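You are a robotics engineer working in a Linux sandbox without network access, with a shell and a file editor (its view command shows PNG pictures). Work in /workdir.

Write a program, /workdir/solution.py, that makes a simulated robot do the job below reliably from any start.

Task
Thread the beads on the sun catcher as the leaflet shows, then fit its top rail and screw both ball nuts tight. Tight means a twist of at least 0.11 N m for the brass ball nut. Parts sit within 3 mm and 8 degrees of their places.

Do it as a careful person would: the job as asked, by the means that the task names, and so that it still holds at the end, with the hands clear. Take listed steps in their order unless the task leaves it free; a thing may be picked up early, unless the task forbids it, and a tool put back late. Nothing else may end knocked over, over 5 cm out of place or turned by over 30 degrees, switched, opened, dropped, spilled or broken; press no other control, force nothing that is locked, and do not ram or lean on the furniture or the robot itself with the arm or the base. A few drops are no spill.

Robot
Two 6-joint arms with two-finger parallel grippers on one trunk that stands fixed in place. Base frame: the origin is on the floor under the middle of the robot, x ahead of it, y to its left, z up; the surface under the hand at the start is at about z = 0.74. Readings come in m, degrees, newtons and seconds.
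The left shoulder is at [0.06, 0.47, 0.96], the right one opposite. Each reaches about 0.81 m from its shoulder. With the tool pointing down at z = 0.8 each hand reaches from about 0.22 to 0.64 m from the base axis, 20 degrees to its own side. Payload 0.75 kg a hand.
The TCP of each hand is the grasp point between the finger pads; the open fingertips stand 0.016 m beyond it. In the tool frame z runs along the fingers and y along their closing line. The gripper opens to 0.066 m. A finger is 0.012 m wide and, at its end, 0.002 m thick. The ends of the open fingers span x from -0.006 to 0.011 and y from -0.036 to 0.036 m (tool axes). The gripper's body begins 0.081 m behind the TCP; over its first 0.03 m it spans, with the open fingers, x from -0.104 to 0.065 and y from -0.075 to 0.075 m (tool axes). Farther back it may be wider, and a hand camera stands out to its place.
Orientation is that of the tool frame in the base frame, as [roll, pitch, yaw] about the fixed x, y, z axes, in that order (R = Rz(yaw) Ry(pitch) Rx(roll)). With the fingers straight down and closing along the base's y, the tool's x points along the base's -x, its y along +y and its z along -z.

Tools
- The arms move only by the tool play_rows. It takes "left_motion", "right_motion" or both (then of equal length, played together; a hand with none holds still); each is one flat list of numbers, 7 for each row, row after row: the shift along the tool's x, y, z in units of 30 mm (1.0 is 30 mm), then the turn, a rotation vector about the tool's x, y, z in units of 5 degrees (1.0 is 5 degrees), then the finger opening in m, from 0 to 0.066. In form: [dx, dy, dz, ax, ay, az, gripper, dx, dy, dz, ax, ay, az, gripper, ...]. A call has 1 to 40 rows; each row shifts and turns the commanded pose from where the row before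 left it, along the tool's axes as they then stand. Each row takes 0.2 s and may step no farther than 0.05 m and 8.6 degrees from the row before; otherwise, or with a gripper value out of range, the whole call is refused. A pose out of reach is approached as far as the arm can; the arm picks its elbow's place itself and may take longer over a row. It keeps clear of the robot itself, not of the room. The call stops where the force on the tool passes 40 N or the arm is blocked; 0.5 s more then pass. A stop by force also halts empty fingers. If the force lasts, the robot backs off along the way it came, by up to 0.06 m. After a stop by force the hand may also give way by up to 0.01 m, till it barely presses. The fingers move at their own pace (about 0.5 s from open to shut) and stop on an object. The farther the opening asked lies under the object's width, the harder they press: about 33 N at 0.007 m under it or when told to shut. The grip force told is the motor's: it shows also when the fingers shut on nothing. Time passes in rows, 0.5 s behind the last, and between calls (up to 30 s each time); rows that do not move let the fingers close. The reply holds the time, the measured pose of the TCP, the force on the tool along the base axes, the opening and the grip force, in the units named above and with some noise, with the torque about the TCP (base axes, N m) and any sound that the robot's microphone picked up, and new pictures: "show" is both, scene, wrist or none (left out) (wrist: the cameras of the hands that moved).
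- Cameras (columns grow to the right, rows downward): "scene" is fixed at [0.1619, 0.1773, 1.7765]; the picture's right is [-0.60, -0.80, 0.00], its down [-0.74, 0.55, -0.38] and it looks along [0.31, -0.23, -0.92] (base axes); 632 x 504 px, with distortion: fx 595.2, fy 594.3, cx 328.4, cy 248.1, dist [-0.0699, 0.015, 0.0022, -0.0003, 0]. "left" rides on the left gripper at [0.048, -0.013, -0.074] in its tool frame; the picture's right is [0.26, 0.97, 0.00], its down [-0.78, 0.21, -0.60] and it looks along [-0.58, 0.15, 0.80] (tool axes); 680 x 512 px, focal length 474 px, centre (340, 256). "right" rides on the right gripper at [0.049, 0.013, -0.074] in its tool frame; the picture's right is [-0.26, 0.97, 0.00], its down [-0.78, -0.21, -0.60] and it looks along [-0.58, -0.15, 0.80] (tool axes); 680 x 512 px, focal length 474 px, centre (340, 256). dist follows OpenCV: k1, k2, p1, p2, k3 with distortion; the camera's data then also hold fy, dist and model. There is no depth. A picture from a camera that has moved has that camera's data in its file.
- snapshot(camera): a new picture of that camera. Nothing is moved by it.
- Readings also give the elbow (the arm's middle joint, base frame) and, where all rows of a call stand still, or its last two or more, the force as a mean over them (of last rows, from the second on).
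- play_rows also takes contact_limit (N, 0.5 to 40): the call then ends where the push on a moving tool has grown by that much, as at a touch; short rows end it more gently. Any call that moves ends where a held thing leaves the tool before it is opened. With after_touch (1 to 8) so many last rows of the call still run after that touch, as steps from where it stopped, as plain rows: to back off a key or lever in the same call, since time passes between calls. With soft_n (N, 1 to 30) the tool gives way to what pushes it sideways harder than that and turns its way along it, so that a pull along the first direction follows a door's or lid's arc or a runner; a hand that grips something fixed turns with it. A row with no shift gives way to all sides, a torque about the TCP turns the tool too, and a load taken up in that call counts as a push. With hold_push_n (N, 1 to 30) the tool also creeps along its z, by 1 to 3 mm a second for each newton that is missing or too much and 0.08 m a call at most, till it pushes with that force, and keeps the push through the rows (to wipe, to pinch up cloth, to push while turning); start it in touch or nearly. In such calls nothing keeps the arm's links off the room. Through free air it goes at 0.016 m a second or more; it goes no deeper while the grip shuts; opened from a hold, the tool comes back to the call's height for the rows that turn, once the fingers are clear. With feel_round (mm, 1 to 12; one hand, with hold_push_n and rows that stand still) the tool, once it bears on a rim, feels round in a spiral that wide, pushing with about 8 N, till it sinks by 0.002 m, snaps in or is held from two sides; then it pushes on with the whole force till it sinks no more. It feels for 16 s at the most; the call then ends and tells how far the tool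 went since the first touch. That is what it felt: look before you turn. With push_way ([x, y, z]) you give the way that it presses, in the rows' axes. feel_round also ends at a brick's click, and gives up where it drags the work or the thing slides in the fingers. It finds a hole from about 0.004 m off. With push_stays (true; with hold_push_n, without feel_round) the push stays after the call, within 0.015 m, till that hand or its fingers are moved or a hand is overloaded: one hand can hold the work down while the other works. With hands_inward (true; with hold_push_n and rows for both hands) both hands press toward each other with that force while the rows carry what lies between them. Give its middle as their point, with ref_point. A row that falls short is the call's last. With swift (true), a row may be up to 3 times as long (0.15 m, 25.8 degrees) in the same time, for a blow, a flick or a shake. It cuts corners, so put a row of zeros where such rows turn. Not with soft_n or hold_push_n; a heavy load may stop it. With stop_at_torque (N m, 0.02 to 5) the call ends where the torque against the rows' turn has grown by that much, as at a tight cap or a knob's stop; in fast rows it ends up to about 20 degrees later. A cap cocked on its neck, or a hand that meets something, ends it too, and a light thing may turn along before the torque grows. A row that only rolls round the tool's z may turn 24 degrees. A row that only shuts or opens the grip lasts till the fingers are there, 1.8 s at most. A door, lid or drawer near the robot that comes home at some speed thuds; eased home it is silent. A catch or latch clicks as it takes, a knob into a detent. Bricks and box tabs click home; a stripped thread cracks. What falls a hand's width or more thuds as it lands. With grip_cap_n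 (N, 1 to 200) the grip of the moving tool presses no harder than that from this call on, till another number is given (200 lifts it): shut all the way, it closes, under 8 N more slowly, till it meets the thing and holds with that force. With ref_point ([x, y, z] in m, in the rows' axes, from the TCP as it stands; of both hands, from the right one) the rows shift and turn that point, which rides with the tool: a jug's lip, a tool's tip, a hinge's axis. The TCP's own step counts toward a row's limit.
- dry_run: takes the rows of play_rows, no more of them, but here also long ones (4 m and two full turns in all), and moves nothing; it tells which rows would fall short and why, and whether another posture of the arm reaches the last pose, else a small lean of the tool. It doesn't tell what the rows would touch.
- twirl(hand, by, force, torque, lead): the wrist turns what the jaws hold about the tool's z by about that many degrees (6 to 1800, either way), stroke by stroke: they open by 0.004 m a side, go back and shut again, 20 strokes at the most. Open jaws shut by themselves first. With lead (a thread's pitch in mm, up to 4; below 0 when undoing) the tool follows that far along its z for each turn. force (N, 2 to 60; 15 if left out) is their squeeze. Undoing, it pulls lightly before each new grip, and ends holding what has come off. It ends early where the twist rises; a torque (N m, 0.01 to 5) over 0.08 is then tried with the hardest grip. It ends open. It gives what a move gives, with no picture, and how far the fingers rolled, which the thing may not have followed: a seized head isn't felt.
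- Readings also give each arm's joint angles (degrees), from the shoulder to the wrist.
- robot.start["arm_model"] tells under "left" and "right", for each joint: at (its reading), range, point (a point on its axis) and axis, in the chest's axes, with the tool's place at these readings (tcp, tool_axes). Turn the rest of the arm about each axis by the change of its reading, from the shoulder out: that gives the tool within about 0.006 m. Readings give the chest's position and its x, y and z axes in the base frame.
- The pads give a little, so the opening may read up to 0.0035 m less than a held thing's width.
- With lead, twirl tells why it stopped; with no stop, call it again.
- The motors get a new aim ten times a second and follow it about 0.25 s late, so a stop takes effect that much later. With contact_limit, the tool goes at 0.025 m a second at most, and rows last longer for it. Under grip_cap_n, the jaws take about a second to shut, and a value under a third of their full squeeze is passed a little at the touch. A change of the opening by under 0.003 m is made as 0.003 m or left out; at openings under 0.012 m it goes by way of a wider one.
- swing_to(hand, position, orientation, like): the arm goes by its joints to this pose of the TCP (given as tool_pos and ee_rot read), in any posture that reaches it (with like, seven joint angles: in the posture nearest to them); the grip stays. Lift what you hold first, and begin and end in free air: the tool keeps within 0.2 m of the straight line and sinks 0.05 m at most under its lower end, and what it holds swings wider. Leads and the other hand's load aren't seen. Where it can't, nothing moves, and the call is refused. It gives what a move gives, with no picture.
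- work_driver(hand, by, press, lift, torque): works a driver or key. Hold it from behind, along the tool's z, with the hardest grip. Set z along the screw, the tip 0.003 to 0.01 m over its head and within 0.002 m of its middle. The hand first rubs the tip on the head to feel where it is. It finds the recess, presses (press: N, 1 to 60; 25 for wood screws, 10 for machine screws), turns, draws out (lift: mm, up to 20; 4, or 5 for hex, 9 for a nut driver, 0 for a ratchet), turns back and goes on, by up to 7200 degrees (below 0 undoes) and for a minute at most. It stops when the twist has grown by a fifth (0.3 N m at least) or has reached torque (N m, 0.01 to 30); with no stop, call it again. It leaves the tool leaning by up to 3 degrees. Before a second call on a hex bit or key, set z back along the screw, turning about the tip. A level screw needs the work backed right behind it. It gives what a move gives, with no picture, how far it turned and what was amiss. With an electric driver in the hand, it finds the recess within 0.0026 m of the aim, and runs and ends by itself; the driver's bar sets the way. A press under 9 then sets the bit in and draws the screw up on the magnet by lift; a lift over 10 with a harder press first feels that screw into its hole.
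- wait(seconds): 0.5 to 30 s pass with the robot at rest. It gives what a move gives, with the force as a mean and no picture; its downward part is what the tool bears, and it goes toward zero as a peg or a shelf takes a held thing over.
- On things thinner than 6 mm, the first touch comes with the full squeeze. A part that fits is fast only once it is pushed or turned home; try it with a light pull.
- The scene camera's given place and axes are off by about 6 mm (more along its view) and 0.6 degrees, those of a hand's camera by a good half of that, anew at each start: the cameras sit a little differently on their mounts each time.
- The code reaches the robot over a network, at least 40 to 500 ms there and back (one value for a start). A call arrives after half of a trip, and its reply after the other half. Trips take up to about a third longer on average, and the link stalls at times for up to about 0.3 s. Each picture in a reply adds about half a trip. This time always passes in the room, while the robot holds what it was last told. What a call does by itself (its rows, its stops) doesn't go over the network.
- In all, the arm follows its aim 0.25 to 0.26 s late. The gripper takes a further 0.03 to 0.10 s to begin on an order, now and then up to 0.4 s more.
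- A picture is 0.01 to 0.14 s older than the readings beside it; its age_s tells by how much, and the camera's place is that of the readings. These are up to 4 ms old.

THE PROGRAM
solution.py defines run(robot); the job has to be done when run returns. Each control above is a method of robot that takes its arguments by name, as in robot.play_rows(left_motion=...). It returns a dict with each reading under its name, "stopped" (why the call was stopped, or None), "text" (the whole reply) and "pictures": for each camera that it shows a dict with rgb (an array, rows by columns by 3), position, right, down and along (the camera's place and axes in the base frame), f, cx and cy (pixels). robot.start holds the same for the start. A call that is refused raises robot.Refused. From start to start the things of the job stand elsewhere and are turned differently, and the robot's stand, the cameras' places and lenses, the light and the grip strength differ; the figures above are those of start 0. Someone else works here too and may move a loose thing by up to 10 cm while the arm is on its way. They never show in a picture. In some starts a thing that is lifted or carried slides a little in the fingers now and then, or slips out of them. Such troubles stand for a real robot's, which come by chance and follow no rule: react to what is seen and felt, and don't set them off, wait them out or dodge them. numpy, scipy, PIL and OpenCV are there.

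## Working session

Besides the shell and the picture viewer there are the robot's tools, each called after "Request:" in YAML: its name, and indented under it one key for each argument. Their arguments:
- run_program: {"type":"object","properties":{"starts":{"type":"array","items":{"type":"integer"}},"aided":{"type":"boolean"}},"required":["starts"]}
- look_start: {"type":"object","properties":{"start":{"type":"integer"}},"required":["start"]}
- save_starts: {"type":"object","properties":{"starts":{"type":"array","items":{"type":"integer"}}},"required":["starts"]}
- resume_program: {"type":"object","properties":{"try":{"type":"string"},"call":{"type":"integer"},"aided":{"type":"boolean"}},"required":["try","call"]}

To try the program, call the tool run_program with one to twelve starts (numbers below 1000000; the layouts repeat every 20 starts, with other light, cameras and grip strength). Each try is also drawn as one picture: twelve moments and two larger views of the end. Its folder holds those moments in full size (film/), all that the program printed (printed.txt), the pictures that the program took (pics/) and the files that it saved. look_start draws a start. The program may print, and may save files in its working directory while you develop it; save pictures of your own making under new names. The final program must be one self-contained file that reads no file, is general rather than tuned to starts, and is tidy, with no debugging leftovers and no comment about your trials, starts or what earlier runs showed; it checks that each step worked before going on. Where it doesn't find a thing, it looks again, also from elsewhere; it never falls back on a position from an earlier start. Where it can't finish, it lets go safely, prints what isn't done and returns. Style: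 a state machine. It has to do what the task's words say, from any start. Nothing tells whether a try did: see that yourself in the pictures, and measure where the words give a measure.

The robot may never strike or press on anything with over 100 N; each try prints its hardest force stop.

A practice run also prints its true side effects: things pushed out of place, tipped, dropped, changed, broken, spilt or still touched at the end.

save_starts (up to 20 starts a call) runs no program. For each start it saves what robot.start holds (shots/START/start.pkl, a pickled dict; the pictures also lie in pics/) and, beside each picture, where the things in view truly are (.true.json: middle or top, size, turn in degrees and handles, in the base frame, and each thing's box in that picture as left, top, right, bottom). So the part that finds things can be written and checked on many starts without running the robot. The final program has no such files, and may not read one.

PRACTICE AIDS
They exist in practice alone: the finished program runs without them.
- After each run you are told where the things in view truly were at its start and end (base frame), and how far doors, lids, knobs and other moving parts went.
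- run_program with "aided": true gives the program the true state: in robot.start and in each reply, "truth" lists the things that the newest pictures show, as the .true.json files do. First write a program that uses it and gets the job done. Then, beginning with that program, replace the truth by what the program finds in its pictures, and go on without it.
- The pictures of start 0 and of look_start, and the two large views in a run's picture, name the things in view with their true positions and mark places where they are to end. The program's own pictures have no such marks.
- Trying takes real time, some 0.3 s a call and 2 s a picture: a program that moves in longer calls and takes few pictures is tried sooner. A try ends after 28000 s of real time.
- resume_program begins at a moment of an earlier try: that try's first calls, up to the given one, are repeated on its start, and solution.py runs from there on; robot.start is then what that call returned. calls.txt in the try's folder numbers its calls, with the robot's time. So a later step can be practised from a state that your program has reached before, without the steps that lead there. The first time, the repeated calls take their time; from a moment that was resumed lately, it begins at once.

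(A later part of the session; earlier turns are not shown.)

View /workdir/tmp/a.png

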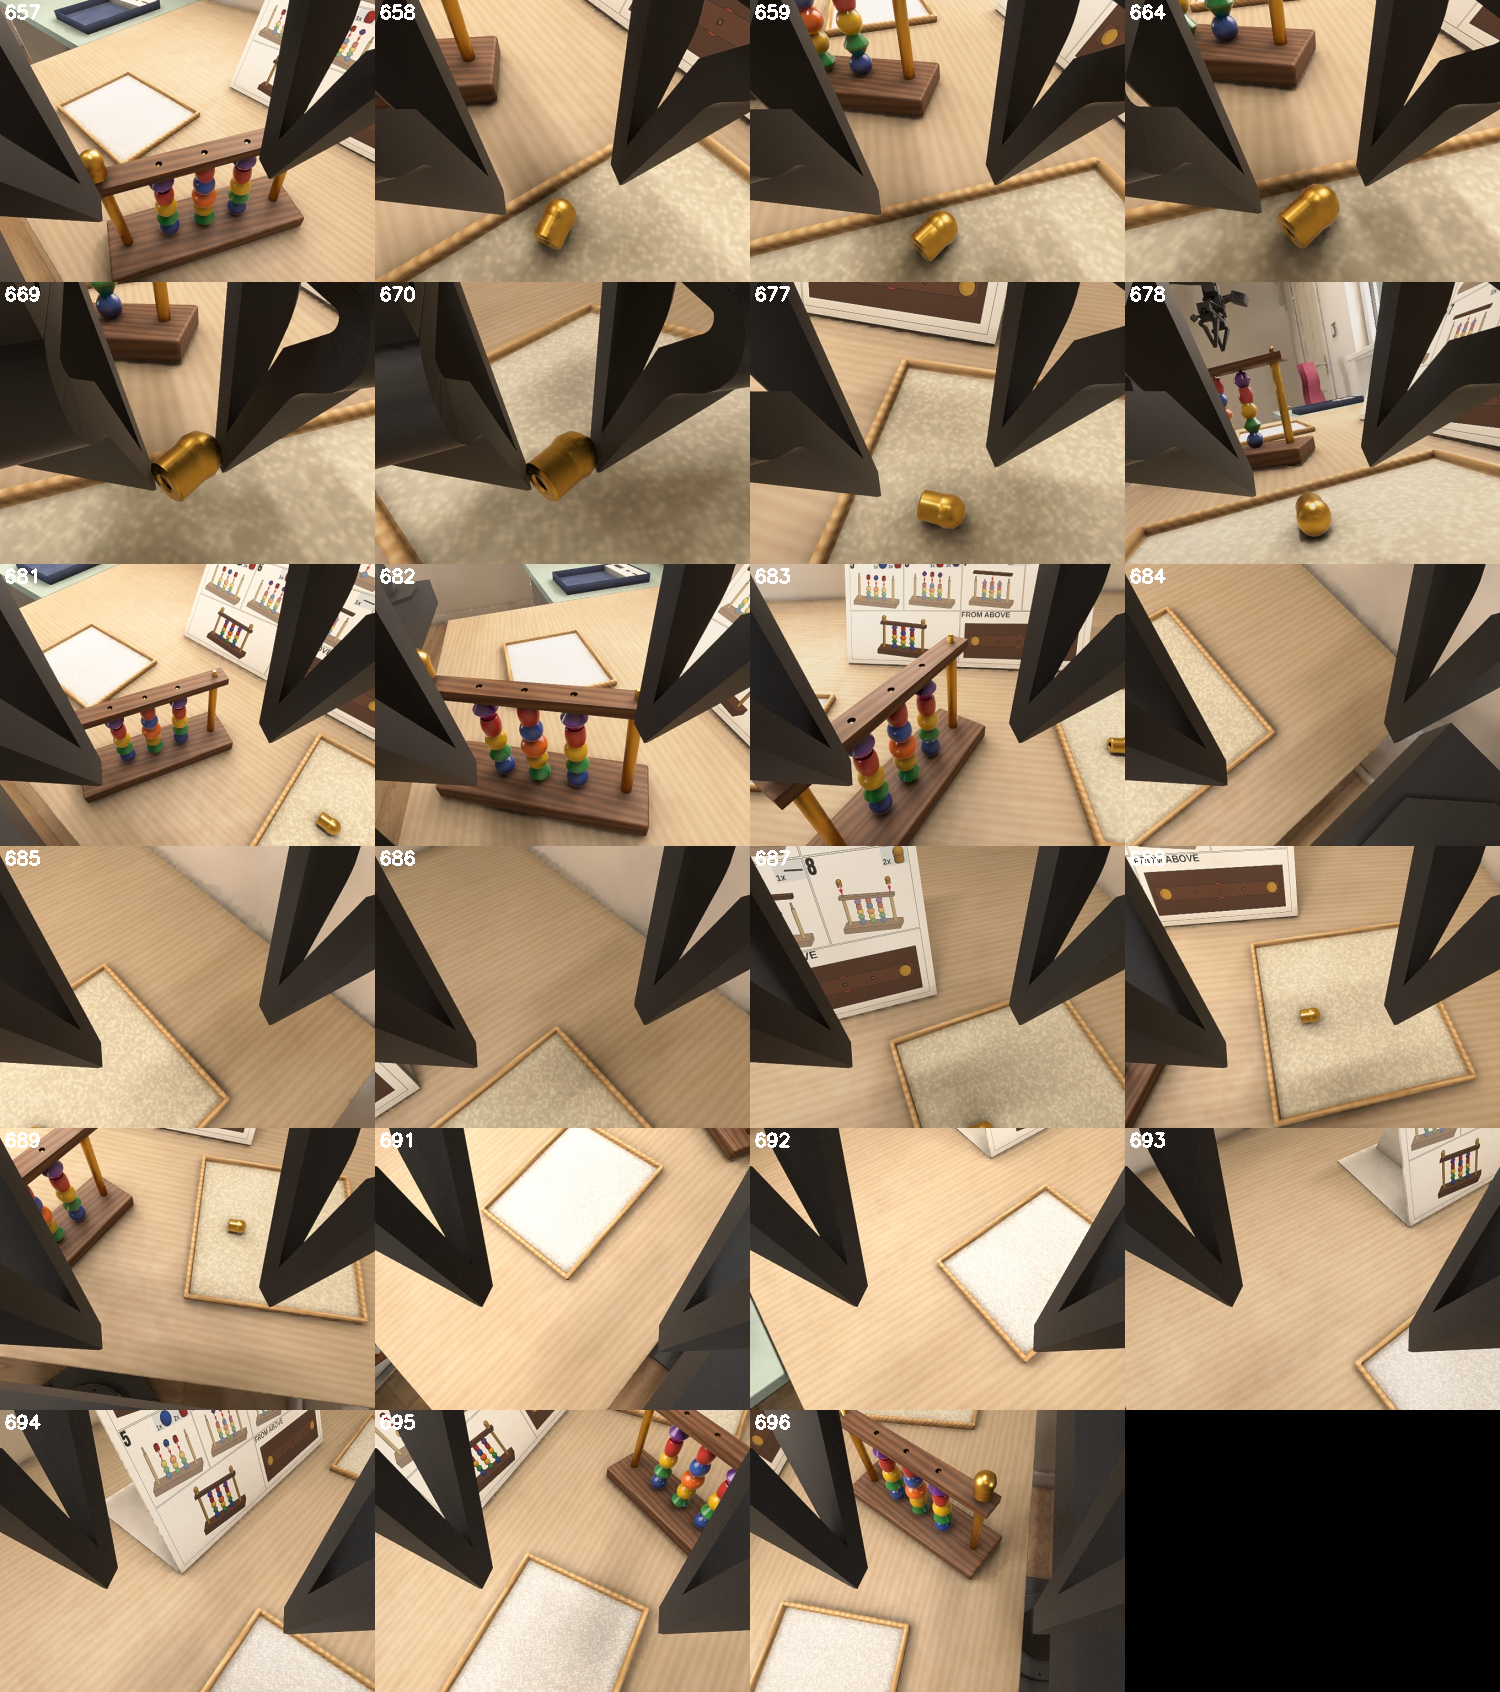

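```bash
cd /workdir && wc -l src/*.py && cat src/a_geometry.py src/b_shapes.py
```

```text
   164 src/a_geometry.py
   102 src/b_shapes.py
   232 src/c_vision.py
   366 src/d_arm.py
    70 src/dev.py
   115 src/e_parts.py
   143 src/f_room.py
   274 src/g_plans.py
   313 src/h_worker.py
   350 src/i_job.py
  2129 total
"""Assembles the bead sun catcher: beads, top rail and both ball nuts.

Both arms first calibrate themselves on the sun catcher's frame. From then on
every part is located by fitting its outline to the hand cameras' pictures, on
the table and again in the fingers. A state machine (class Job) does the steps
of the leaflet in order and checks each one before it goes on.

Lengths are in metres unless marked MM, angles in degrees.
"""
from collections import namedtuple
from functools import lru_cache

import cv2
import numpy as np
from scipy.spatial import ConvexHull
from scipy.spatial.distance import cdist
from scipy.spatial.transform import Rotation

MM = 1e-3
UP = np.array([0.0, 0.0, 1.0])
TABLE = 0.74
FELT = TABLE + 5 * MM
SAFE = 0.935  # A tool at this height clears the frame, also with a part in its fingers.

# The leaflet's layers from the bottom up, as colours on the three rods.
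PATTERN = (("blue", "green", "blue"),
           ("green", "yellow", "green"),
           ("yellow", "orange", "yellow"),
           ("red", "blue", "red"),
           ("purple", "red", "purple"))


class Trouble(Exception):
    """A step did not work as expected."""


# ---------------------------------------------------------------- geometry

def turn_y(angle):
    c, s = np.cos(np.radians(angle)), np.sin(np.radians(angle))
    return np.array([[c, 0, s], [0, 1, 0], [-s, 0, c]])


def turn_z(angle):
    c, s = np.cos(np.radians(angle)), np.sin(np.radians(angle))
    return np.array([[c, -s, 0], [s, c, 0], [0, 0, 1]])


def turn(vector):
    return cv2.Rodrigues(np.radians(np.asarray(vector, float)))[0]


def turn_of(matrix):
    return Rotation.from_matrix(matrix).as_rotvec(degrees=True)


def unit(vector):
    return vector / max(np.linalg.norm(vector), 1e-12)


def length(vector):
    return np.linalg.norm(vector, axis=-1)


def angle_between(a, b):
    return np.degrees(np.arccos(np.clip(unit(a) @ unit(b), -1, 1)))


def heading(vector):
    return np.degrees(np.arctan2(vector[1], vector[0]))


def wrap(angle, period=360):
    return (angle + period / 2) % period - period / 2


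def swing(a, b):
    """The least turn that takes direction a to direction b."""
    axis = np.cross(a, b)
    if length(axis) < 1e-9:
        axis = np.cross(a, [0.6, 0.8, 0.0])
    return turn(unit(axis) * angle_between(a, b))


def pointing(azimuth, tilt=0.0):
    """Tool axes with the fingers down, then raised by tilt toward azimuth."""
    return turn_z(azimuth) @ turn_y(-tilt) @ np.diag([-1.0, 1.0, -1.0])


class Pose(namedtuple("Pose", "p R")):
    """A place p and axes R (as columns)."""

    def out(self, points):
        return np.asarray(points) @ self.R.T + self.p

    def into(self, points):
        return (np.asarray(points) - self.p) @ self.R

    def __matmul__(self, other):
        return Pose(self.out(other.p), self.R @ other.R)

    def inverse(self):
        return Pose(-self.p @ self.R, self.R.T)

    def shifted(self, by):
        return Pose(self.p + by, self.R)

    def backed(self, distance):
        return self.shifted(-self.R[:, 2] * distance)

    def nudged(self, step):
        """Turned by step[:3] about its own origin and shifted by step[3:] mm."""
        return Pose(self.p + step[3:] * MM, turn(step[:3]) @ self.R)

    def step_to(self, other):
        return np.r_[turn_of(other.R @ self.R.T), (other.p - self.p) / MM]

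    @property
    def axis(self):
        return self.R[:, 2]


def upright(point, yaw=0.0):
    return Pose(np.array(point, float), turn_z(yaw))


def spread(turns, shifts, axes=np.eye(3)):
    """Covariance of a pose step from deviations (degrees, mm) along axes."""
    basis = np.kron(np.eye(2), axes)
    return basis @ np.diag(np.r_[np.broadcast_to(turns, 3), np.broadcast_to(shifts, 3)] ** 2.0) @ basis.T


class Linkage:
    """Closed-form kinematics of one arm."""

    UPPER = np.array([0.0595, 0.0, 0.3])
    FORE = 0.3
    HAND = 0.1998

    def __init__(self, model, chest):
        self.shoulder = np.array(model["point"][1]) + chest
        self.sense = np.sign(model["axis"][0][2])

    def forward(self, q):
        R = turn_z(self.sense * q[0]) @ turn_y(q[1])
        p = self.shoulder + R @ self.UPPER
        R = R @ turn_y(q[2])
        p = p + R[:, 2] * self.FORE
        R = R @ turn_z(self.sense * q[3]) @ turn_y(q[4]) @ turn_z(self.sense * q[5])
        return Pose(p + R[:, 2] * self.HAND, R)

    def inverse(self, pose):
        """Joint angles for a pose; beyond reach, those of the stretched arm."""
        wrist = pose.p - pose.axis * self.HAND - self.shoulder
        upper = length(self.UPPER)
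        crank = np.arctan2(self.UPPER[0], self.UPPER[2])
        cosine = (wrist @ wrist - upper ** 2 - self.FORE ** 2) / (2 * upper * self.FORE)
        bend = np.arccos(np.clip(cosine, -1, 1))
        lean = (np.arctan2(np.hypot(wrist[0], wrist[1]), wrist[2]) - crank
                - np.arctan2(self.FORE * np.sin(bend), upper + self.FORE * np.cos(bend)))
        waist, lean, elbow = heading(wrist), np.degrees(lean), np.degrees(bend + crank)
        M = (turn_z(waist) @ turn_y(lean + elbow)).T @ pose.R
        return np.array([self.sense * waist, lean, elbow, self.sense * heading(M[:, 2]),
                         angle_between(M[:, 2], UP), self.sense * heading([-M[2, 0], M[2, 1]])])


# ------------------------------------------------------------------ shapes

# A convex piece of a thing. tone: the mix of R, G, B that is higher on it than around it.
# hides: it covers other outlines. trust: its outline counts only above this z.
# sight: it shows only while the z of the direction to the eye is between these.
# mark: it lies on another piece, which doesn't hide it.
Solid = namedtuple("Solid", "points tone hides trust sight mark", defaults=(True, -1.0, (-2, 2), False))

TONES = {"brass": (0.3, 0.7, -1.25), "walnut": (0.45, -1.1, 0.0), "dark": (-0.4, -0.4, -0.2),
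         "light": (0.3, 0.7, -0.2),
         "blue": (-1.0, 0.0, 1.0), "green": (-1.0, 1.2, -0.2), "purple": (0.2, -1.2, 1.0),
         "red": (1.0, -1.15, 0.0), "orange": (1.0, -0.6, -0.6), "yellow": (0.5, 0.5, -1.2)}


def lathe(profile, x=0.0, count=32):
    """Points of a body turned about z from (radius, z) pairs in mm."""
    a = np.arange(count) * 2 * np.pi / count
    return np.vstack([np.c_[x + r * np.cos(a), r * np.sin(a), np.full(count, z)] for r, z in profile]) * MM


def slab(size, middle_z, rounding):
    """Points of a box with rounded edges, from measures in mm."""
    a, e = np.meshgrid(*[np.linspace(0, np.pi / 2, 4)] * 2)
    corner = np.c_[(np.cos(e) * np.cos(a)).ravel(), (np.cos(e) * np.sin(a)).ravel(), np.sin(e).ravel()]
    corner = corner * rounding + np.array(size) / 2 - rounding
    signs = [(x, y, z) for x in (1, -1) for y in (1, -1) for z in (1, -1)]
    return (np.vstack([corner * s for s in signs]) + [0, 0, middle_z]) * MM


# The frame, in mm from the middle of its underside; x runs along its row of rods.
BASE = (220, 70, 22)
RODS, ROD_TOP = (-40, 0, 40), 132.2
POSTS, SHOULDER, STUD_TOP = (-88, 88), 124.7, 143.3


def stud_shape(x, foot, tone):
    return Solid(lathe([(2.8, foot), (2.8, STUD_TOP - 1.45), (1.73, STUD_TOP)], x), TONES[tone])


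FRAME = ([Solid(slab(BASE, 11, 3.6), TONES["walnut"], False, 8 * MM)]
         + [Solid(lathe([(1.74, 22), (1.74, ROD_TOP - 2.2), (1.06, ROD_TOP)], x, 16), TONES["brass"]) for x in RODS]
         + [Solid(lathe([(5.16, 22), (5.16, SHOULDER)], x), TONES["brass"]) for x in POSTS]
         + [stud_shape(x, SHOULDER, "brass") for x in POSTS])


def finger_shape(opening, back=-14.0):
    """Both fingers in the tool's axes, from their tips to z = back (mm)."""
    tip = np.array([[x, y, 15.8] for x in (-1.34, 8.65) for y in (-0.06, 1.52)])
    root = np.array([[x, y, -14.0] for x in (-11.0, 14.2) for y in (2.4, 15.9)])
    root = tip + (root - tip) * (15.8 - back) / 29.8
    points = np.vstack([tip, root]) * MM + [0, opening / 2, 0]
    return [Solid(points * [1, side, 1], TONES["dark"], True, -8 * MM) for side in (1, -1)]


def hole_marks(radius, z, tone, x=0.0):
    """A hole's mouth, facing up if z is positive. It is dark, but seen straight down its wall may mirror the floor."""
    tone, dark = np.array(tone), np.array(TONES["dark"])
    looks = [(0.7 * dark - 0.5 * tone, (0.25, 0.94)), (-tone if tone.any() else dark, (0.94, 2))]
    return [Solid(lathe([(radius, z)], x, 24), tuple(look), False, sight=sorted(np.sign(z) * np.array(sight)), mark=True)
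            for look, sight in looks]


def bead_shape(colour, profile):
    """A bead about its middle, from the profile of its upper half. A bicone's far half only mirrors the floor."""
    tone, halves = TONES[colour], [lathe([(r, side * z) for r, z in profile], count=48) for side in (1, -1)]
    body = ([Solid(half, tone, False, sight=sight) for half, sight in zip(halves, ((-0.2, 2), (-2, 0.2)))]
            if profile is BICONE else [Solid(np.vstack(halves), tone)])
    return body + hole_marks(2.56, 9.1, tone) + hole_marks(2.56, -9.1, tone)


def arc(radius, height, low, high, middle=0.0):
    """A profile along an ellipse about z = middle."""
    angles = np.linspace(np.arcsin((low - middle) / height), np.arcsin((high - middle) / height), 12)
    return [(radius * np.cos(a), middle + height * np.sin(a)) for a in angles]


# The loose parts about their middles. Beads and nuts have z along their holes, the rail has x along its length.
BALL = arc(10.55, 11.3, 0, 9.9)
BICONE = [(11.3, -0.8), (11.3, 0.8), (5.1, 9.9)]
BARREL = [(9.13 - 1.83 * (z / 9.9) ** 2, z) for z in np.linspace(0, 9.9, 6)]
RAIL = (204, 22, 10)
SHAPES = {"blue": bead_shape("blue", BALL), "yellow": bead_shape("yellow", BALL),
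          "orange": bead_shape("orange", arc(12.63, 11.04, 0, 9.9)), "red": bead_shape("red", BARREL),
          "green": bead_shape("green", BICONE), "purple": bead_shape("purple", BICONE),
          "nut": [Solid(lathe(arc(9.1, 9.11, -2, 12.6, 3.5), count=48), TONES["brass"]),
                  Solid(lathe([(7.6, -12.65), (8.2, -12.05), (8.2, 0)], count=48), TONES["brass"]),
                  *hole_marks(3.14, -12.15, TONES["brass"])],
          "rail": [Solid(slab(RAIL, 0, 1.5), TONES["walnut"], True, -3 * MM)]
          + [mark for x in POSTS + RODS for mark in hole_marks(3.47 if x in POSTS else 2.76, 5, (0, 0, 0), x)]}

# The leaflet's stages. Each step puts a part's middle at x and z of the frame, in mm.
# A nut is first started on its stud; "twist" then runs it down and tightens it.
Step = namedtuple("Step", "kind x z")
BEAD, NUT = 19.8, 25.3
RAIL_TOP = SHOULDER + RAIL[2]
STAGES = ([[Step(colour, x, BASE[2] + BEAD * (layer + 0.5)) for x, colour in zip(RODS, colours)]
           for layer, colours in enumerate(PATTERN)]
          + [[Step("rail", 0, RAIL_TOP - RAIL[2] / 2)],
             [Step("nut", x, STUD_TOP - 3 + NUT / 2) for x in POSTS],
             [Step("twist", x, RAIL_TOP + NUT / 2) for x in POSTS]])
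```

```bash
cd /workdir && cat src/c_vision.py
```

```text
# ------------------------------------------------------------------ vision

class View:
    """One picture of a hand camera, with the camera's and the tool's pose."""

    def __init__(self, arm, picture):
        self.arm, self.joints, self.opening = arm, arm.joints, arm.opening
        self.rgb = np.ascontiguousarray(picture["rgb"])
        self.image = self.rgb.astype(np.float32)
        self.size = np.array(self.rgb.shape[1::-1])
        self.focal = picture["f"]
        self.centre = np.array([picture["cx"], picture["cy"]]) - 0.5
        self.locate()
        self.blocked = np.zeros(self.rgb.shape[:2], np.uint8)
        for finger in finger_shape(self.opening, -52):
            self.block(self.tool.out(finger.points))
        for side in (1, -1):
            knuckle = slab((50, 50, 20), -52, 0) + [-2 * MM, side * (self.opening / 2 + 31 * MM), 0]
            self.block(self.tool.out(knuckle))

    def locate(self):
        """Takes the poses from the arm's calibration as it now stands."""
        self.tool = self.arm.tool_at(self.joints)
        self.camera = self.tool @ self.arm.mount()

    def block(self, points, margin=2):
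        """Marks the picture of a convex body as hidden."""
        hull = cv2.convexHull(np.clip(self.project(points), -5000, 5000).astype(np.float32)).round().astype(np.int32)
        cv2.fillConvexPoly(self.blocked, hull, 1)
        cv2.polylines(self.blocked, [hull], True, 1, 2 * margin + 1)

    def project(self, points):
        local = self.camera.into(points)
        return local[..., :2] / np.maximum(local[..., 2:], 2 * MM) * self.focal + self.centre

    def ray(self, pixel):
        return unit(self.camera.R @ np.r_[(np.asarray(pixel) - self.centre) / self.focal, 1.0])

    def on_level(self, pixel, z):
        ray = self.ray(pixel)
        return self.camera.p + ray * (z - self.camera.p[2]) / min(ray[2], -1e-3)

    def sample(self, layer, pixels):
        """A layer's values at an array of pixels."""
        shape = pixels.shape[:-1]
        grid = pixels.reshape(-1, shape[-1], 2).astype(np.float32)
        values = cv2.remap(layer, grid, None, cv2.INTER_LINEAR, borderMode=cv2.BORDER_REPLICATE)
        return values.reshape(shape + layer.shape[2:])

    def table_colour(self):
        """The colour that the table's wood has in this picture."""
        colours = self.image[::6, ::6][self.blocked[::6, ::6] == 0]
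        r, g, b = colours.T
        wood = colours[(g > 0.78 * r) & (g < r) & (b > 0.65 * g) & (b < 0.92 * g) & (g > 100)]
        return np.median(wood, axis=0) if len(wood) > 100 else np.array([205.0, 180.0, 145.0])

    def shows(self, pixels):
        """Which pixels lie in the picture and aren't hidden."""
        inside = np.all((pixels > 2) & (pixels < self.size - 3), axis=-1)
        at = np.clip(pixels.round(), 0, self.size - 1).astype(int)
        return inside & (self.blocked[at[..., 1], at[..., 0]] == 0)


Outline = namedtuple("Outline", "points pixels normals piece")
Fit = namedtuple("Fit", "pose info found expected")


def outline_of(view, shape, pose, gap):
    """Samples, gap pixels apart, of the edges that a shape should show in a view."""
    eye = pose.into(view.camera.p)
    parts, hulls = [], {}
    for index, solid in enumerate(shape):
        if not solid.sight[0] < unit(eye - solid.points.mean(axis=0))[2] <= solid.sight[1]:
            continue
        points = solid.points
        depth = view.camera.into(pose.out(points))[:, 2]
        if depth.max() < 20 * MM:
            continue
        if depth.min() < 10 * MM:
            near, far = depth < 10 * MM, np.argmax(depth)
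            share = (10 * MM - depth[near]) / (depth[far] - depth[near])
            points = points.copy()
            points[near] += (points[far] - points[near]) * share[:, None]
            depth = np.maximum(depth, 10 * MM)
        pixels = view.project(pose.out(points))
        corners = cv2.convexHull(pixels.astype(np.float32), returnPoints=False)[:, 0]
        following = np.roll(corners, -1)
        sides = pixels[following] - pixels[corners]
        spans = np.maximum(length(sides), 1e-9)
        normals = np.c_[sides[:, 1], -sides[:, 0]] / spans[:, None]
        if solid.hides:
            hulls[index] = normals, np.sum(pixels[corners] * normals, axis=1), depth.min()
        run = np.r_[0, np.cumsum(spans)]
        marks = np.arange(gap / 2, run[-1], gap)
        k = np.searchsorted(run, marks) - 1
        share = (marks - run[k]) / spans[k]
        a, b = corners[k], following[k]
        deep = share * depth[a] / (share * depth[a] + (1 - share) * depth[b])
        spots = points[a] + (points[b] - points[a]) * deep[:, None]
        rows = np.c_[spots, pixels[a] + sides[k] * share[:, None], normals[k], np.full(len(k), index)]
        parts.append(rows[spots[:, 2] > solid.trust])
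    rows = np.vstack(parts) if parts else np.zeros((0, 8))
    rows = rows[view.shows(rows[:, 3:5])]
    flat = np.array([solid.mark for solid in shape])
    for index, (normals, offsets, nearest) in hulls.items():
        outside = np.max(rows[:, 3:5] @ normals.T - offsets, axis=1) > 2.5
        in_front = view.camera.into(pose.out(rows[:, :3]))[:, 2] < nearest
        rows = rows[outside | in_front | (rows[:, 7] == index) | flat[rows[:, 7].astype(int)]]
    return Outline(rows[:, :3], rows[:, 3:5], rows[:, 5:7], rows[:, 7].astype(int))


def find_edges(view, shape, outline, reach):
    """The best edge within reach pixels of each sample, and its weight."""
    steps = np.arange(-reach - 3, reach + 3.01, 0.5)
    along = outline.normals[:, ::-1] * [-1, 1]
    line = outline.pixels[:, None] + outline.normals[:, None] * steps[:, None]
    colours = sum(view.sample(view.image, line + along[:, None] * side) for side in (-1.2, 0, 1.2)) / 3
    tones = np.array([solid.tone for solid in shape])[outline.piece]
    kernel = np.array([[0.35, 0.8, 1, 0.7, 0, -0.7, -1, -0.8, -0.35]]) / 2.85
    fall = cv2.filter2D(np.einsum("nsc,nc->ns", colours, tones), -1, kernel)[:, 5:-5]
    steps = steps[5:-5]
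    best = np.argmax(fall[:, 1:-1] * np.exp(-0.5 * (steps[1:-1] / reach) ** 2), axis=1) + 1
    before, peak, after = (fall[np.arange(len(best)), best + k] for k in (-1, 0, 1))
    offset = steps[best] + 0.25 * np.clip((before - after) / np.minimum(before - 2 * peak + after, -1e-6), -1, 1)
    edges = outline.pixels + outline.normals * offset[:, None]
    good = (peak >= before) & (peak >= after) & (peak > 8) & view.shows(edges)
    return edges, good * np.clip(peak / 30, 0, 1)


def fit_shape(view, shape, prior, covariance, reaches, start=None, gap=4.0):
    """Fits a shape's pose to the edges in a view, given a prior pose and its covariance.

    found and expected count, per piece, the samples that met an edge and those in view.
    A seventh unknown lets all edges lie a little outside or inside the outline.
    """
    stiffness = np.zeros((7, 7))
    stiffness[:6, :6], stiffness[6, 6] = np.linalg.inv(covariance), 1 / 0.3 ** 2
    step = np.r_[prior.step_to(start) if start else np.zeros(6), 0.0]
    for reach in reaches:
        outline = outline_of(view, shape, prior.nudged(step[:6]), gap)
        if not len(outline.piece):
            return Fit(prior, np.zeros((6, 6)), *np.zeros((2, len(shape))))
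        edges, weights = find_edges(view, shape, outline, reach)
        for round_ in range(4):
            pose = prior.nudged(step[:6])
            scale = max(0.7, reach / (1.5 + 1.3 * round_))
            points = pose.out(outline.points)
            local = view.camera.into(points)
            miss = np.sum((view.project(points) - edges) * outline.normals, axis=1) + step[6]
            slope = np.c_[outline.normals, -np.sum(outline.normals * local[:, :2], axis=1) / local[:, 2]]
            slope = slope * (view.focal / local[:, 2:]) @ view.camera.R.T
            rates = np.c_[np.radians(np.cross(points - pose.p, slope)), slope * MM, np.ones(len(miss))]
            weight = weights / (1 + (miss / scale) ** 2) ** 2 / (1.5 * scale) ** 2
            info = rates.T @ (rates * weight[:, None])
            step -= np.linalg.solve(info + stiffness, rates.T @ (weight * miss) + stiffness @ step)
    info = info[:6, :6] - np.outer(info[:6, 6], info[6, :6]) / (info[6, 6] + stiffness[6, 6])
    found = np.bincount(outline.piece, (weights > 0) & (abs(miss) < 1.3), len(shape))
    return Fit(prior.nudged(step[:6]), info, found, np.bincount(outline.piece, minlength=len(shape)))


def support(fit, pieces=slice(None), least=12):
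    """The share of a fit's visible outline that lies on edges."""
    return fit.found[pieces].sum() / max(fit.expected[pieces].sum(), least)


def level_grid(x_range, y_range, z, cell):
    x, y = np.meshgrid(np.arange(*x_range, cell), np.arange(*y_range, cell), indexing="ij")
    return np.stack([x, y, np.full_like(x, z)], axis=-1)


def box_kernel(size, yaw, cell, extent):
    """A picture of a rectangle of this size, turned by yaw, with soft edges."""
    n = int(extent / cell)
    offsets = level_grid((-n, n + 1), (-n, n + 1), 0.0, 1.0) * cell @ turn_z(yaw)
    depth = np.min(np.array(size) / 2 - abs(offsets[..., :2]), axis=-1)
    return np.clip(depth / cell + 0.5, 0, 1).astype(np.float32)


class Plan:
    """What some views show at one height, as seen from above. Colours are told in shares of the table's."""

    # Lowest and highest hue, least saturation and least brightness.
    PAINTS = {"red": (-14, 13, 0.33, 0.45), "orange": (17, 31, 0.62, 0.62), "gold": (35, 58, 0.52, 0.3),
              "green": (90, 160, 0.25, 0.15), "blue": (200, 245, 0.3, 0.15), "purple": (255, 305, 0.22, 0.15)}

    def __init__(self, views, z, cell=2 * MM, x_range=(0.14, 0.78), y_range=(-0.66, 0.52)):
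        self.cell, self.grid = cell, level_grid(x_range, y_range, z, cell)
        pixels = [view.project(self.grid) for view in views]
        self.shown = np.array([view.shows(at) for view, at in zip(views, pixels)])
        self.seen = self.shown.any(axis=0)
        colours = np.float32([view.sample(cv2.GaussianBlur(view.image, (0, 0), 1.0), at) / view.table_colour()
                              for view, at in zip(views, pixels)])
        self.r, self.g, self.b = np.moveaxis(colours, -1, 0)
        hsv = [cv2.cvtColor(layer * np.float32([0.8, 0.7, 0.55]), cv2.COLOR_RGB2HSV) for layer in colours]
        hue, self.saturation, self.value = np.moveaxis(hsv, -1, 0)
        self.hue = (hue + 30) % 360 - 30

    def share(self, masks):
        """For each cell, the share of the views that show it in which it is masked."""
        return np.float32((masks & self.shown).sum(axis=0) / np.maximum(self.shown.sum(axis=0), 1))

    @property
    def walnut(self):
        r, g, b = self.r, self.g, self.b
        return (g < 0.76) & (r > 1.07 * g) & (r < 1.7 * g) & (b > 0.7 * g) & (r > 0.2)

    def painted(self, paint):
        low, high, saturation, value = self.PAINTS[paint]
        return self.shown & (self.hue > low) & (self.hue < high) & (self.saturation > saturation) & (self.value > value)

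    def density(self, paint):
        """How much of a bead-sized patch around each cell has this paint."""
        return cv2.GaussianBlur(self.share(self.painted(paint)), (0, 0), 6 * MM / self.cell)

    def boxes(self, masks, size, yaws, rim, count=1, least=0.55):
        """The likeliest poses of a rectangle that the masks fill, with none of them in a rim around it."""
        evidence = (2 * self.share(masks) - 1) * self.seen
        extent = length(np.add(size, 2 * rim)) / 2
        scores = []
        for yaw in yaws:
            inner = box_kernel(size, yaw, self.cell, extent)
            band = box_kernel(np.add(size, 2 * rim), yaw, self.cell, extent) - inner
            scores.append(cv2.filter2D(evidence, -1, inner / inner.sum() - 0.6 * band / band.sum(),
                                       borderType=cv2.BORDER_CONSTANT))
        scores, poses = np.array(scores), []
        while len(poses) < count and scores.max() > least:
            k, i, j = np.unravel_index(np.argmax(scores), scores.shape)
            poses.append(upright(self.grid[i, j], yaws[k]))
            scores[:, length(self.grid - self.grid[i, j]) < 0.06] = 0
        return poses
```

```bash
cd /workdir && cat src/d_arm.py
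```

```text
# -------------------------------------------------------------------- arms

class Link:
    """The robot and its newest reply."""

    def __init__(self, robot):
        self.robot, self.reply = robot, robot.start

    def call(self, control, **arguments):
        try:
            self.reply = getattr(self.robot, control)(**arguments)
        except self.robot.Refused as refusal:
            raise Trouble(f"{control} was refused: {refusal}") from refusal
        return self.reply


class Arm:
    """One arm, moved and read in true coordinates.

    errors holds what separates the readings from the truth: six joint offsets,
    the shoulder's shift, and the camera's turn and shift on its mount.
    """

    ERROR_SPREAD = np.array([1.0, 0.4, 0.4, 2.5, 2.5, 2.0, 6, 6, 3, 0.5, 0.5, 0.5, 4, 4, 4])
    LOW = np.array([-110, -35, 33, -120, 14, -171])
    HIGH = np.array([110, 68, 150, 120, 121, 171])
    SAG = np.array([0, 0.6, 0.3, 0, 0.1, 0])
    WIDE = 0.066
    REACH = 0.585

    def __init__(self, link, side):
        self.link, self.side = link, side
        start = link.reply
        self.linkage = Linkage(start["arm_model"][side], np.array(start["chest position"]))
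        self.errors = np.zeros(15)
        self.command, self.grip, self.offsets = self.reading, self.WIDE, []
        place = self.linkage.shoulder * [1, 0.88, 1] + [0.27, 0, 0.05]
        self.home = Pose(place, pointing(self.bearing(place)))
        picture = start["pictures"][side]
        axes = Rotation.from_matrix(np.c_[picture["right"], picture["down"], picture["along"]]).as_matrix()
        self.given_mount = self.reading.inverse() @ Pose(np.array(picture["position"]), axes)

    def read(self, name):
        return self.link.reply[f"{self.side}_{name}"]

    @property
    def reading(self):
        return Pose(np.array(self.read("tool_pos")), Rotation.from_euler("xyz", self.read("ee_rot"), True).as_matrix())

    @property
    def joints(self):
        return self.linkage.inverse(self.reading)

    @property
    def opening(self):
        return self.read("opening")

    @property
    def load(self):
        """The upward force on the tool."""
        return self.read("contact_force")[2]

    @property
    def torque(self):
        """The torque against a clockwise roll of the tool while it points down."""
        return self.read("moment")[2]

    @property
    def tool(self):
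        return self.tool_at(self.joints)

    @property
    def aim(self):
        """Where the tool should come to rest, unloaded, under the present command."""
        return self.tool_at(self.linkage.inverse(self.command) + self.SAG)

    def tool_at(self, joints):
        return self.linkage.forward(joints + self.errors[:6]).shifted(self.errors[6:9] * MM)

    def joints_for(self, pose):
        return self.linkage.inverse(pose.shifted(-self.errors[6:9] * MM)) - self.errors[:6]

    def mount(self):
        return self.given_mount.nudged(self.errors[9:])

    def ease(self, pose):
        """How many degrees the nearest joint keeps from its limit; below 0 out of reach."""
        q = self.joints_for(pose)
        return min(np.min(q - self.LOW), np.min(self.HIGH - q))

    def bearing(self, point):
        return heading(point - self.linkage.shoulder)

    def reachable(self, pose):
        """A pose, drawn in a little where the arm wouldn't reach it."""
        wrist = pose.backed(Linkage.HAND).p - self.linkage.shoulder - self.errors[6:9] * MM
        excess = length(wrist[:2]) - np.sqrt(self.REACH ** 2 - wrist[2] ** 2)
        return pose.shifted(-unit(wrist * [1, 1, 0]) * np.clip(excess, 0, 0.05))

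    def above(self, pose):
        return self.reachable(pose.shifted(UP * max(SAFE - pose.p[2], 0)))

    def behind(self, pose):
        """The pose from which to look at what the fingers would hold at a pose."""
        return self.reachable(pose.backed(0.055))

    def aimed_at(self, point, azimuth, tilt, distance):
        """The tool pose from which the camera has a point in the clear part of its picture."""
        axes, mount = pointing(azimuth, tilt), self.mount()
        return Pose(point - axes @ (mount.p + unit(np.array([-0.46, 0, 0.89])) * distance), axes)

    def way(self, a, b, step):
        """Joint angles along the straight way from pose a to pose b."""
        qa, qb = self.joints_for(a), self.joints_for(b)
        twist = turn_of(b.R @ a.R.T)
        by_joints = length(twist) > 25
        angle = max(length(twist), by_joints * np.max(abs(qb - qa)[3:]))
        count = int(np.ceil(max(length(b.p - a.p) / step, angle / min(7.0, 700 * step), 1e-6)))
        way = []
        for share in np.arange(1, count + 1) / count:
            between = qa + (qb - qa) * share
            axes = self.tool_at(between).R if by_joints else turn(twist * share) @ a.R
            q = self.joints_for(Pose(a.p + (b.p - a.p) * share, axes))
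            way.append(q if q[2] > min(qa[2], qb[2], 26) - 1 else between)
        return way

    def rows_to(self, command):
        """Rows from the commanded pose to a new one."""
        twist = turn_of(self.command.R.T @ command.R)
        shift = command.p - self.command.p
        count = int(max(length(shift) / 0.049, length(twist) / 8.5)) + 1
        rows = [[*(shift / count @ self.command.R @ turn(twist * k / count) / 0.03), *(twist / count / 5), self.grip]
                for k in range(count)]
        self.command = command
        return rows

    def still(self, count):
        return [[0.0] * 6 + [self.grip]] * count

    def play(self, rows, **options):
        """Plays rows; returns why they stopped short, or None."""
        for first in range(0, len(rows), 40):
            motion = [float(value) for row in rows[first:first + 40] for value in row]
            reply = self.link.call("play_rows", **{f"{self.side}_motion": motion}, **options)
            short = any("out of reach" in name for name in reply)
            if reply["stopped"] or short:
                self.command = self.reading
                return reply["stopped"] or "out of reach"
        return None

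    def move(self, *poses, step=0.035, rest=1, grip=None, **options):
        """Goes straight from pose to pose, to within some millimetres; returns why it stopped short, or None."""
        self.grip, self.offsets = self.grip if grip is None else grip, []
        here, rows = self.aim, []
        for pose in poses:
            for q in self.way(here, pose, step):
                rows += self.rows_to(self.linkage.forward(q - self.SAG))
            here = pose
            rows += self.still(rest if pose is poses[-1] else 1)
        return self.play(rows, **options)

    def go(self, *poses, **options):
        """A move that has to run to its end."""
        stopped = self.move(*poses, **options)
        if stopped:
            raise Trouble(f"the {self.side} arm stopped: {stopped}")

    def shift(self, *ways, step=0.02, rest=0, **options):
        """Shifts the commanded pose without turning it; returns why it stopped short, or None."""
        rows = []
        for way in ways:
            count = int(length(way) / step) + 1
            for _ in range(count):
                rows += self.rows_to(self.command.shifted(way / count))
            rows += self.still(rest if way is ways[-1] else 1)
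        return self.play(rows, **options)

    def hover(self, point, tolerance):
        """Brings the TCP over a point, and no more than 3 mm under or 1.3 mm over its height.

        The joints stick and slip, so small corrections are no use. The arm comes down again
        and again by the same way, each time aimed off by the mean of its offsets so far.
        """
        axes = turn_z(self.bearing(point))
        for attempt in range(18):
            leeway = tolerance * (1 + attempt / 18)
            miss = (self.tool.p - point) @ axes
            if self.offsets and length(miss[:2]) < leeway and miss[2] > -3 * MM:
                if miss[2] < 1.3 * MM:
                    break
                turning, ways = False, [-UP * miss[2]]
            else:
                turning = not self.offsets or bool(abs(miss[1]) > 0.7 * leeway)
                if self.offsets:
                    offset = np.mean([offset for offset, _ in self.offsets[-4:]], axis=0)
                    offset[1] = np.mean([offset[1] for offset, turned in self.offsets if turned][-4:])
                else:
                    offset = (self.tool.p - self.command.p) @ axes - [0, 0, 4 * MM]
                run_up = axes @ [0, 12 * MM * turning, 20 * MM]
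                way = ((point + UP * 0.7 * MM - self.command.p) @ axes - offset) * [1, turning, 1]
                ways = [axes @ way + run_up, -run_up]
            stopped = self.shift(*ways, step=0.012)
            if stopped:
                raise Trouble(f"the {self.side} arm stopped: {stopped}")
            self.offsets.append(((self.tool.p - self.command.p) @ axes, turning))
        note("hover", attempt, miss / MM)  # DEV

    def sink(self, z, step=8 * MM, press=3.2):
        """Goes straight down to a height, unless the force grows by press on the way; returns whether it did."""
        limit, budget = max(self.load, 1.0) + press, self.tool.p[2] - z + 25 * MM
        while self.tool.p[2] > z + 0.8 * MM:
            way = np.clip(self.tool.p[2] - z + 0.5 * MM, 2 * MM, step)
            budget -= way
            if budget < 0 or self.shift(-UP * way, step=0.004) or self.load > limit:
                return True
        return False

    def rise_to(self, z):
        """Goes straight up or down under a load, which the soft joints take up only bit by bit."""
        for _ in range(10):
            miss = z - self.tool.p[2]
            if abs(miss) < 2 * MM or self.shift(UP * np.clip(miss + np.sign(miss) * 2 * MM, -0.02, 0.02), step=0.005):
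                break

    def twist(self, turns):
        """Turns the commanded pose about the TCP by a vector in the base's axes."""
        return self.play(self.rows_to(Pose(self.command.p, turn(turns) @ self.command.R)))

    @property
    def rolled(self):
        """The last joint's angle, counted as a nut is tightened."""
        return self.linkage.sense * self.joints[5]

    def roll(self, angle, step=22, rest=1, **options):
        """Rolls the tool about its own axis; returns why it stopped short, or None."""
        count, command, before = int(abs(angle) / step) + 1, self.command, self.rolled
        self.command = Pose(command.p, command.R @ turn_z(angle))
        stopped = self.play([[0.0] * 5 + [angle / count / 5, self.grip]] * count + self.still(rest), **options)
        if stopped:
            self.play(self.rows_to(Pose(command.p, command.R @ turn_z(self.rolled - before))))
        return stopped

    def swing_to(self, pose):
        """Goes by the joints; afterwards the commanded pose is known exactly."""
        command = self.linkage.forward(self.joints_for(pose))
        angles = Rotation.from_matrix(command.R).as_euler("xyz", True)
        reply = self.link.call("swing_to", hand=self.side, position=command.p.tolist(), orientation=angles.tolist())
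        self.command = self.reading if reply["stopped"] else command

    def set_grip(self, opening, rest=3, **options):
        self.grip = opening
        return self.play(self.still(rest), **options)

    def look(self):
        """The picture that came with the last move, or else a new one."""
        if self.side not in (self.link.reply.get("pictures") or {}):
            self.play(self.still(1), show="wrist")
        return View(self, self.link.reply["pictures"][self.side])


class Calibration:
    """A Kalman filter over both arms' errors and the frame's place (x, y in mm) and yaw."""

    PER_PICTURE = spread(0.06, 0.2)

    def __init__(self, arms):
        self.arms = arms
        self.place, self.shape = np.array([450.0, -70.0, 0.0]), FRAME
        self.reset()

    def reset(self):
        self.covariance = np.diag(np.r_[Arm.ERROR_SPREAD, Arm.ERROR_SPREAD, 200, 200, 30] ** 2)

    def refine(self, finger_views, frame_views):
        """Goes through all pictures once more, now from a nearly right state."""
        errors = np.concatenate([arm.errors / arm.ERROR_SPREAD ** 2 for arm in self.arms])
        self.reset()
        for view in finger_views:
            self.see_fingers(view)
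        for view in frame_views:
            self.see_frame(view, (6, 4, 2.5, 2.5))
        self.shift(-self.covariance[:, :30] @ errors)

    @property
    def frame(self):
        return upright([*self.place[:2] * MM, TABLE], self.place[2])

    def put_frame(self, pose, shift, yaw):
        """Takes the frame to be at a new pose, known to so many mm and degrees."""
        self.place = np.r_[pose.p[:2] / MM, self.place[2] + wrap(heading(pose.R[:, 0]) - self.place[2], 180)]
        self.covariance[30:], self.covariance[:, 30:] = 0, 0
        self.loosen_frame(shift, yaw)

    def loosen_frame(self, shift, yaw):
        self.covariance[30:, 30:] += np.diag(np.square([shift, shift, yaw]))

    def shift(self, change):
        for index, arm in enumerate(self.arms):
            arm.errors = arm.errors + change[15 * index:15 * index + 15]
        self.place = self.place + change[30:]

    def absorb(self, view, shape, pose_of, accept, reaches, start=None):
        """Fits a shape whose pose follows from the state, and updates the state if accept(fit)."""
        def seen():
            return (view.arm.tool_at(view.joints) @ view.arm.mount()).inverse() @ pose_of()

        view.locate()
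        prior = view.camera @ seen()
        rates = np.zeros((6, 33))
        first = 15 * self.arms.index(view.arm)
        for index in [*range(first, first + 15), 30, 31, 32]:
            change = np.eye(33)[index] * 0.01
            self.shift(change)
            rates[:, index] = prior.step_to(view.camera @ seen()) / 0.01
            self.shift(-change)
        covariance = rates @ self.covariance @ rates.T + self.PER_PICTURE
        fit = fit_shape(view, shape, prior, covariance, reaches, start)
        if not accept(fit):
            return None
        stiffness = np.linalg.inv(covariance)
        gain = self.covariance @ rates.T
        self.shift(gain @ stiffness @ prior.step_to(fit.pose))
        self.covariance -= gain @ (stiffness - stiffness @ np.linalg.solve(stiffness + fit.info, stiffness)) @ gain.T
        view.locate()
        return fit

    def see_fingers(self, view):
        """Ties the camera's mount to the fingertips; returns whether they were found."""
        shape = finger_shape(view.opening)
        view.locate()
        view.blocked[:] = 0
        edges = cv2.GaussianBlur(view.image, (0, 0), 2.5) @ np.float32(TONES["dark"])
        outline = outline_of(view, shape, view.tool, 6)
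        shifts = np.array([(x, y, z) for x in range(-12, 13, 2) for y in range(-12, 13, 2) for z in range(-12, 13, 3)])
        shifts = shifts * MM @ view.camera.R.T
        pixels = view.project(view.tool.out(outline.points) + shifts[:, None])
        contrast = view.sample(edges, pixels - 4 * outline.normals) - view.sample(edges, pixels + 4 * outline.normals)
        start = view.tool.shifted(shifts[np.argmax(np.minimum(contrast, 50).sum(axis=1))])
        fit = self.absorb(view, shape, lambda: view.arm.tool_at(view.joints),
                          lambda fit: min(support(fit, 0), support(fit, 1)) > 0.6, (10, 6, 4, 2.5, 2.5), start)
        return fit is not None

    def see_frame(self, view, reaches=(10, 6, 4, 2.5, 2.5), least=50, start=None):
        """Updates the state from the frame's picture; returns whether it was found."""
        def accept(fit):
            return support(fit, slice(1, None), least) > 0.55 and support(fit, least=least) > 0.55

        return self.absorb(view, self.shape, lambda: self.frame, accept, reaches, start) is not None

    def find_frame(self, view, moved):
        """Searches a whole picture for the frame, which has either moved or is where the other arm saw it."""
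        place, covariance = self.place, self.covariance.copy()
        plan = Plan([view], TABLE + BASE[2] * MM, 5 * MM)
        boxes = plan.boxes(plan.walnut, np.array(BASE[:2]) * MM, np.arange(-90, 90, 4), 28 * MM, 5, 0.3)
        starts = [upright([*box.p[:2], TABLE], place[2] + wrap(heading(box.R[:, 0]) - place[2], 180)) for box in boxes]
        nearby = sorted(level_grid((-16, 17), (-16, 17), 0.0, 8).reshape(-1, 3), key=length)
        starts += [self.frame.nudged(np.r_[0, 0, yaw, shift]) for yaw in (0, -7, 7) for shift in nearby] * moved
        for start in starts:
            if moved:
                self.put_frame(start, 30, 8)
            if self.see_frame(view, (24, 16, 12, 8, 6, 4, 2.5, 2.5), 80, start):
                return True
            self.place, self.covariance = place, covariance.copy()
        return False
```

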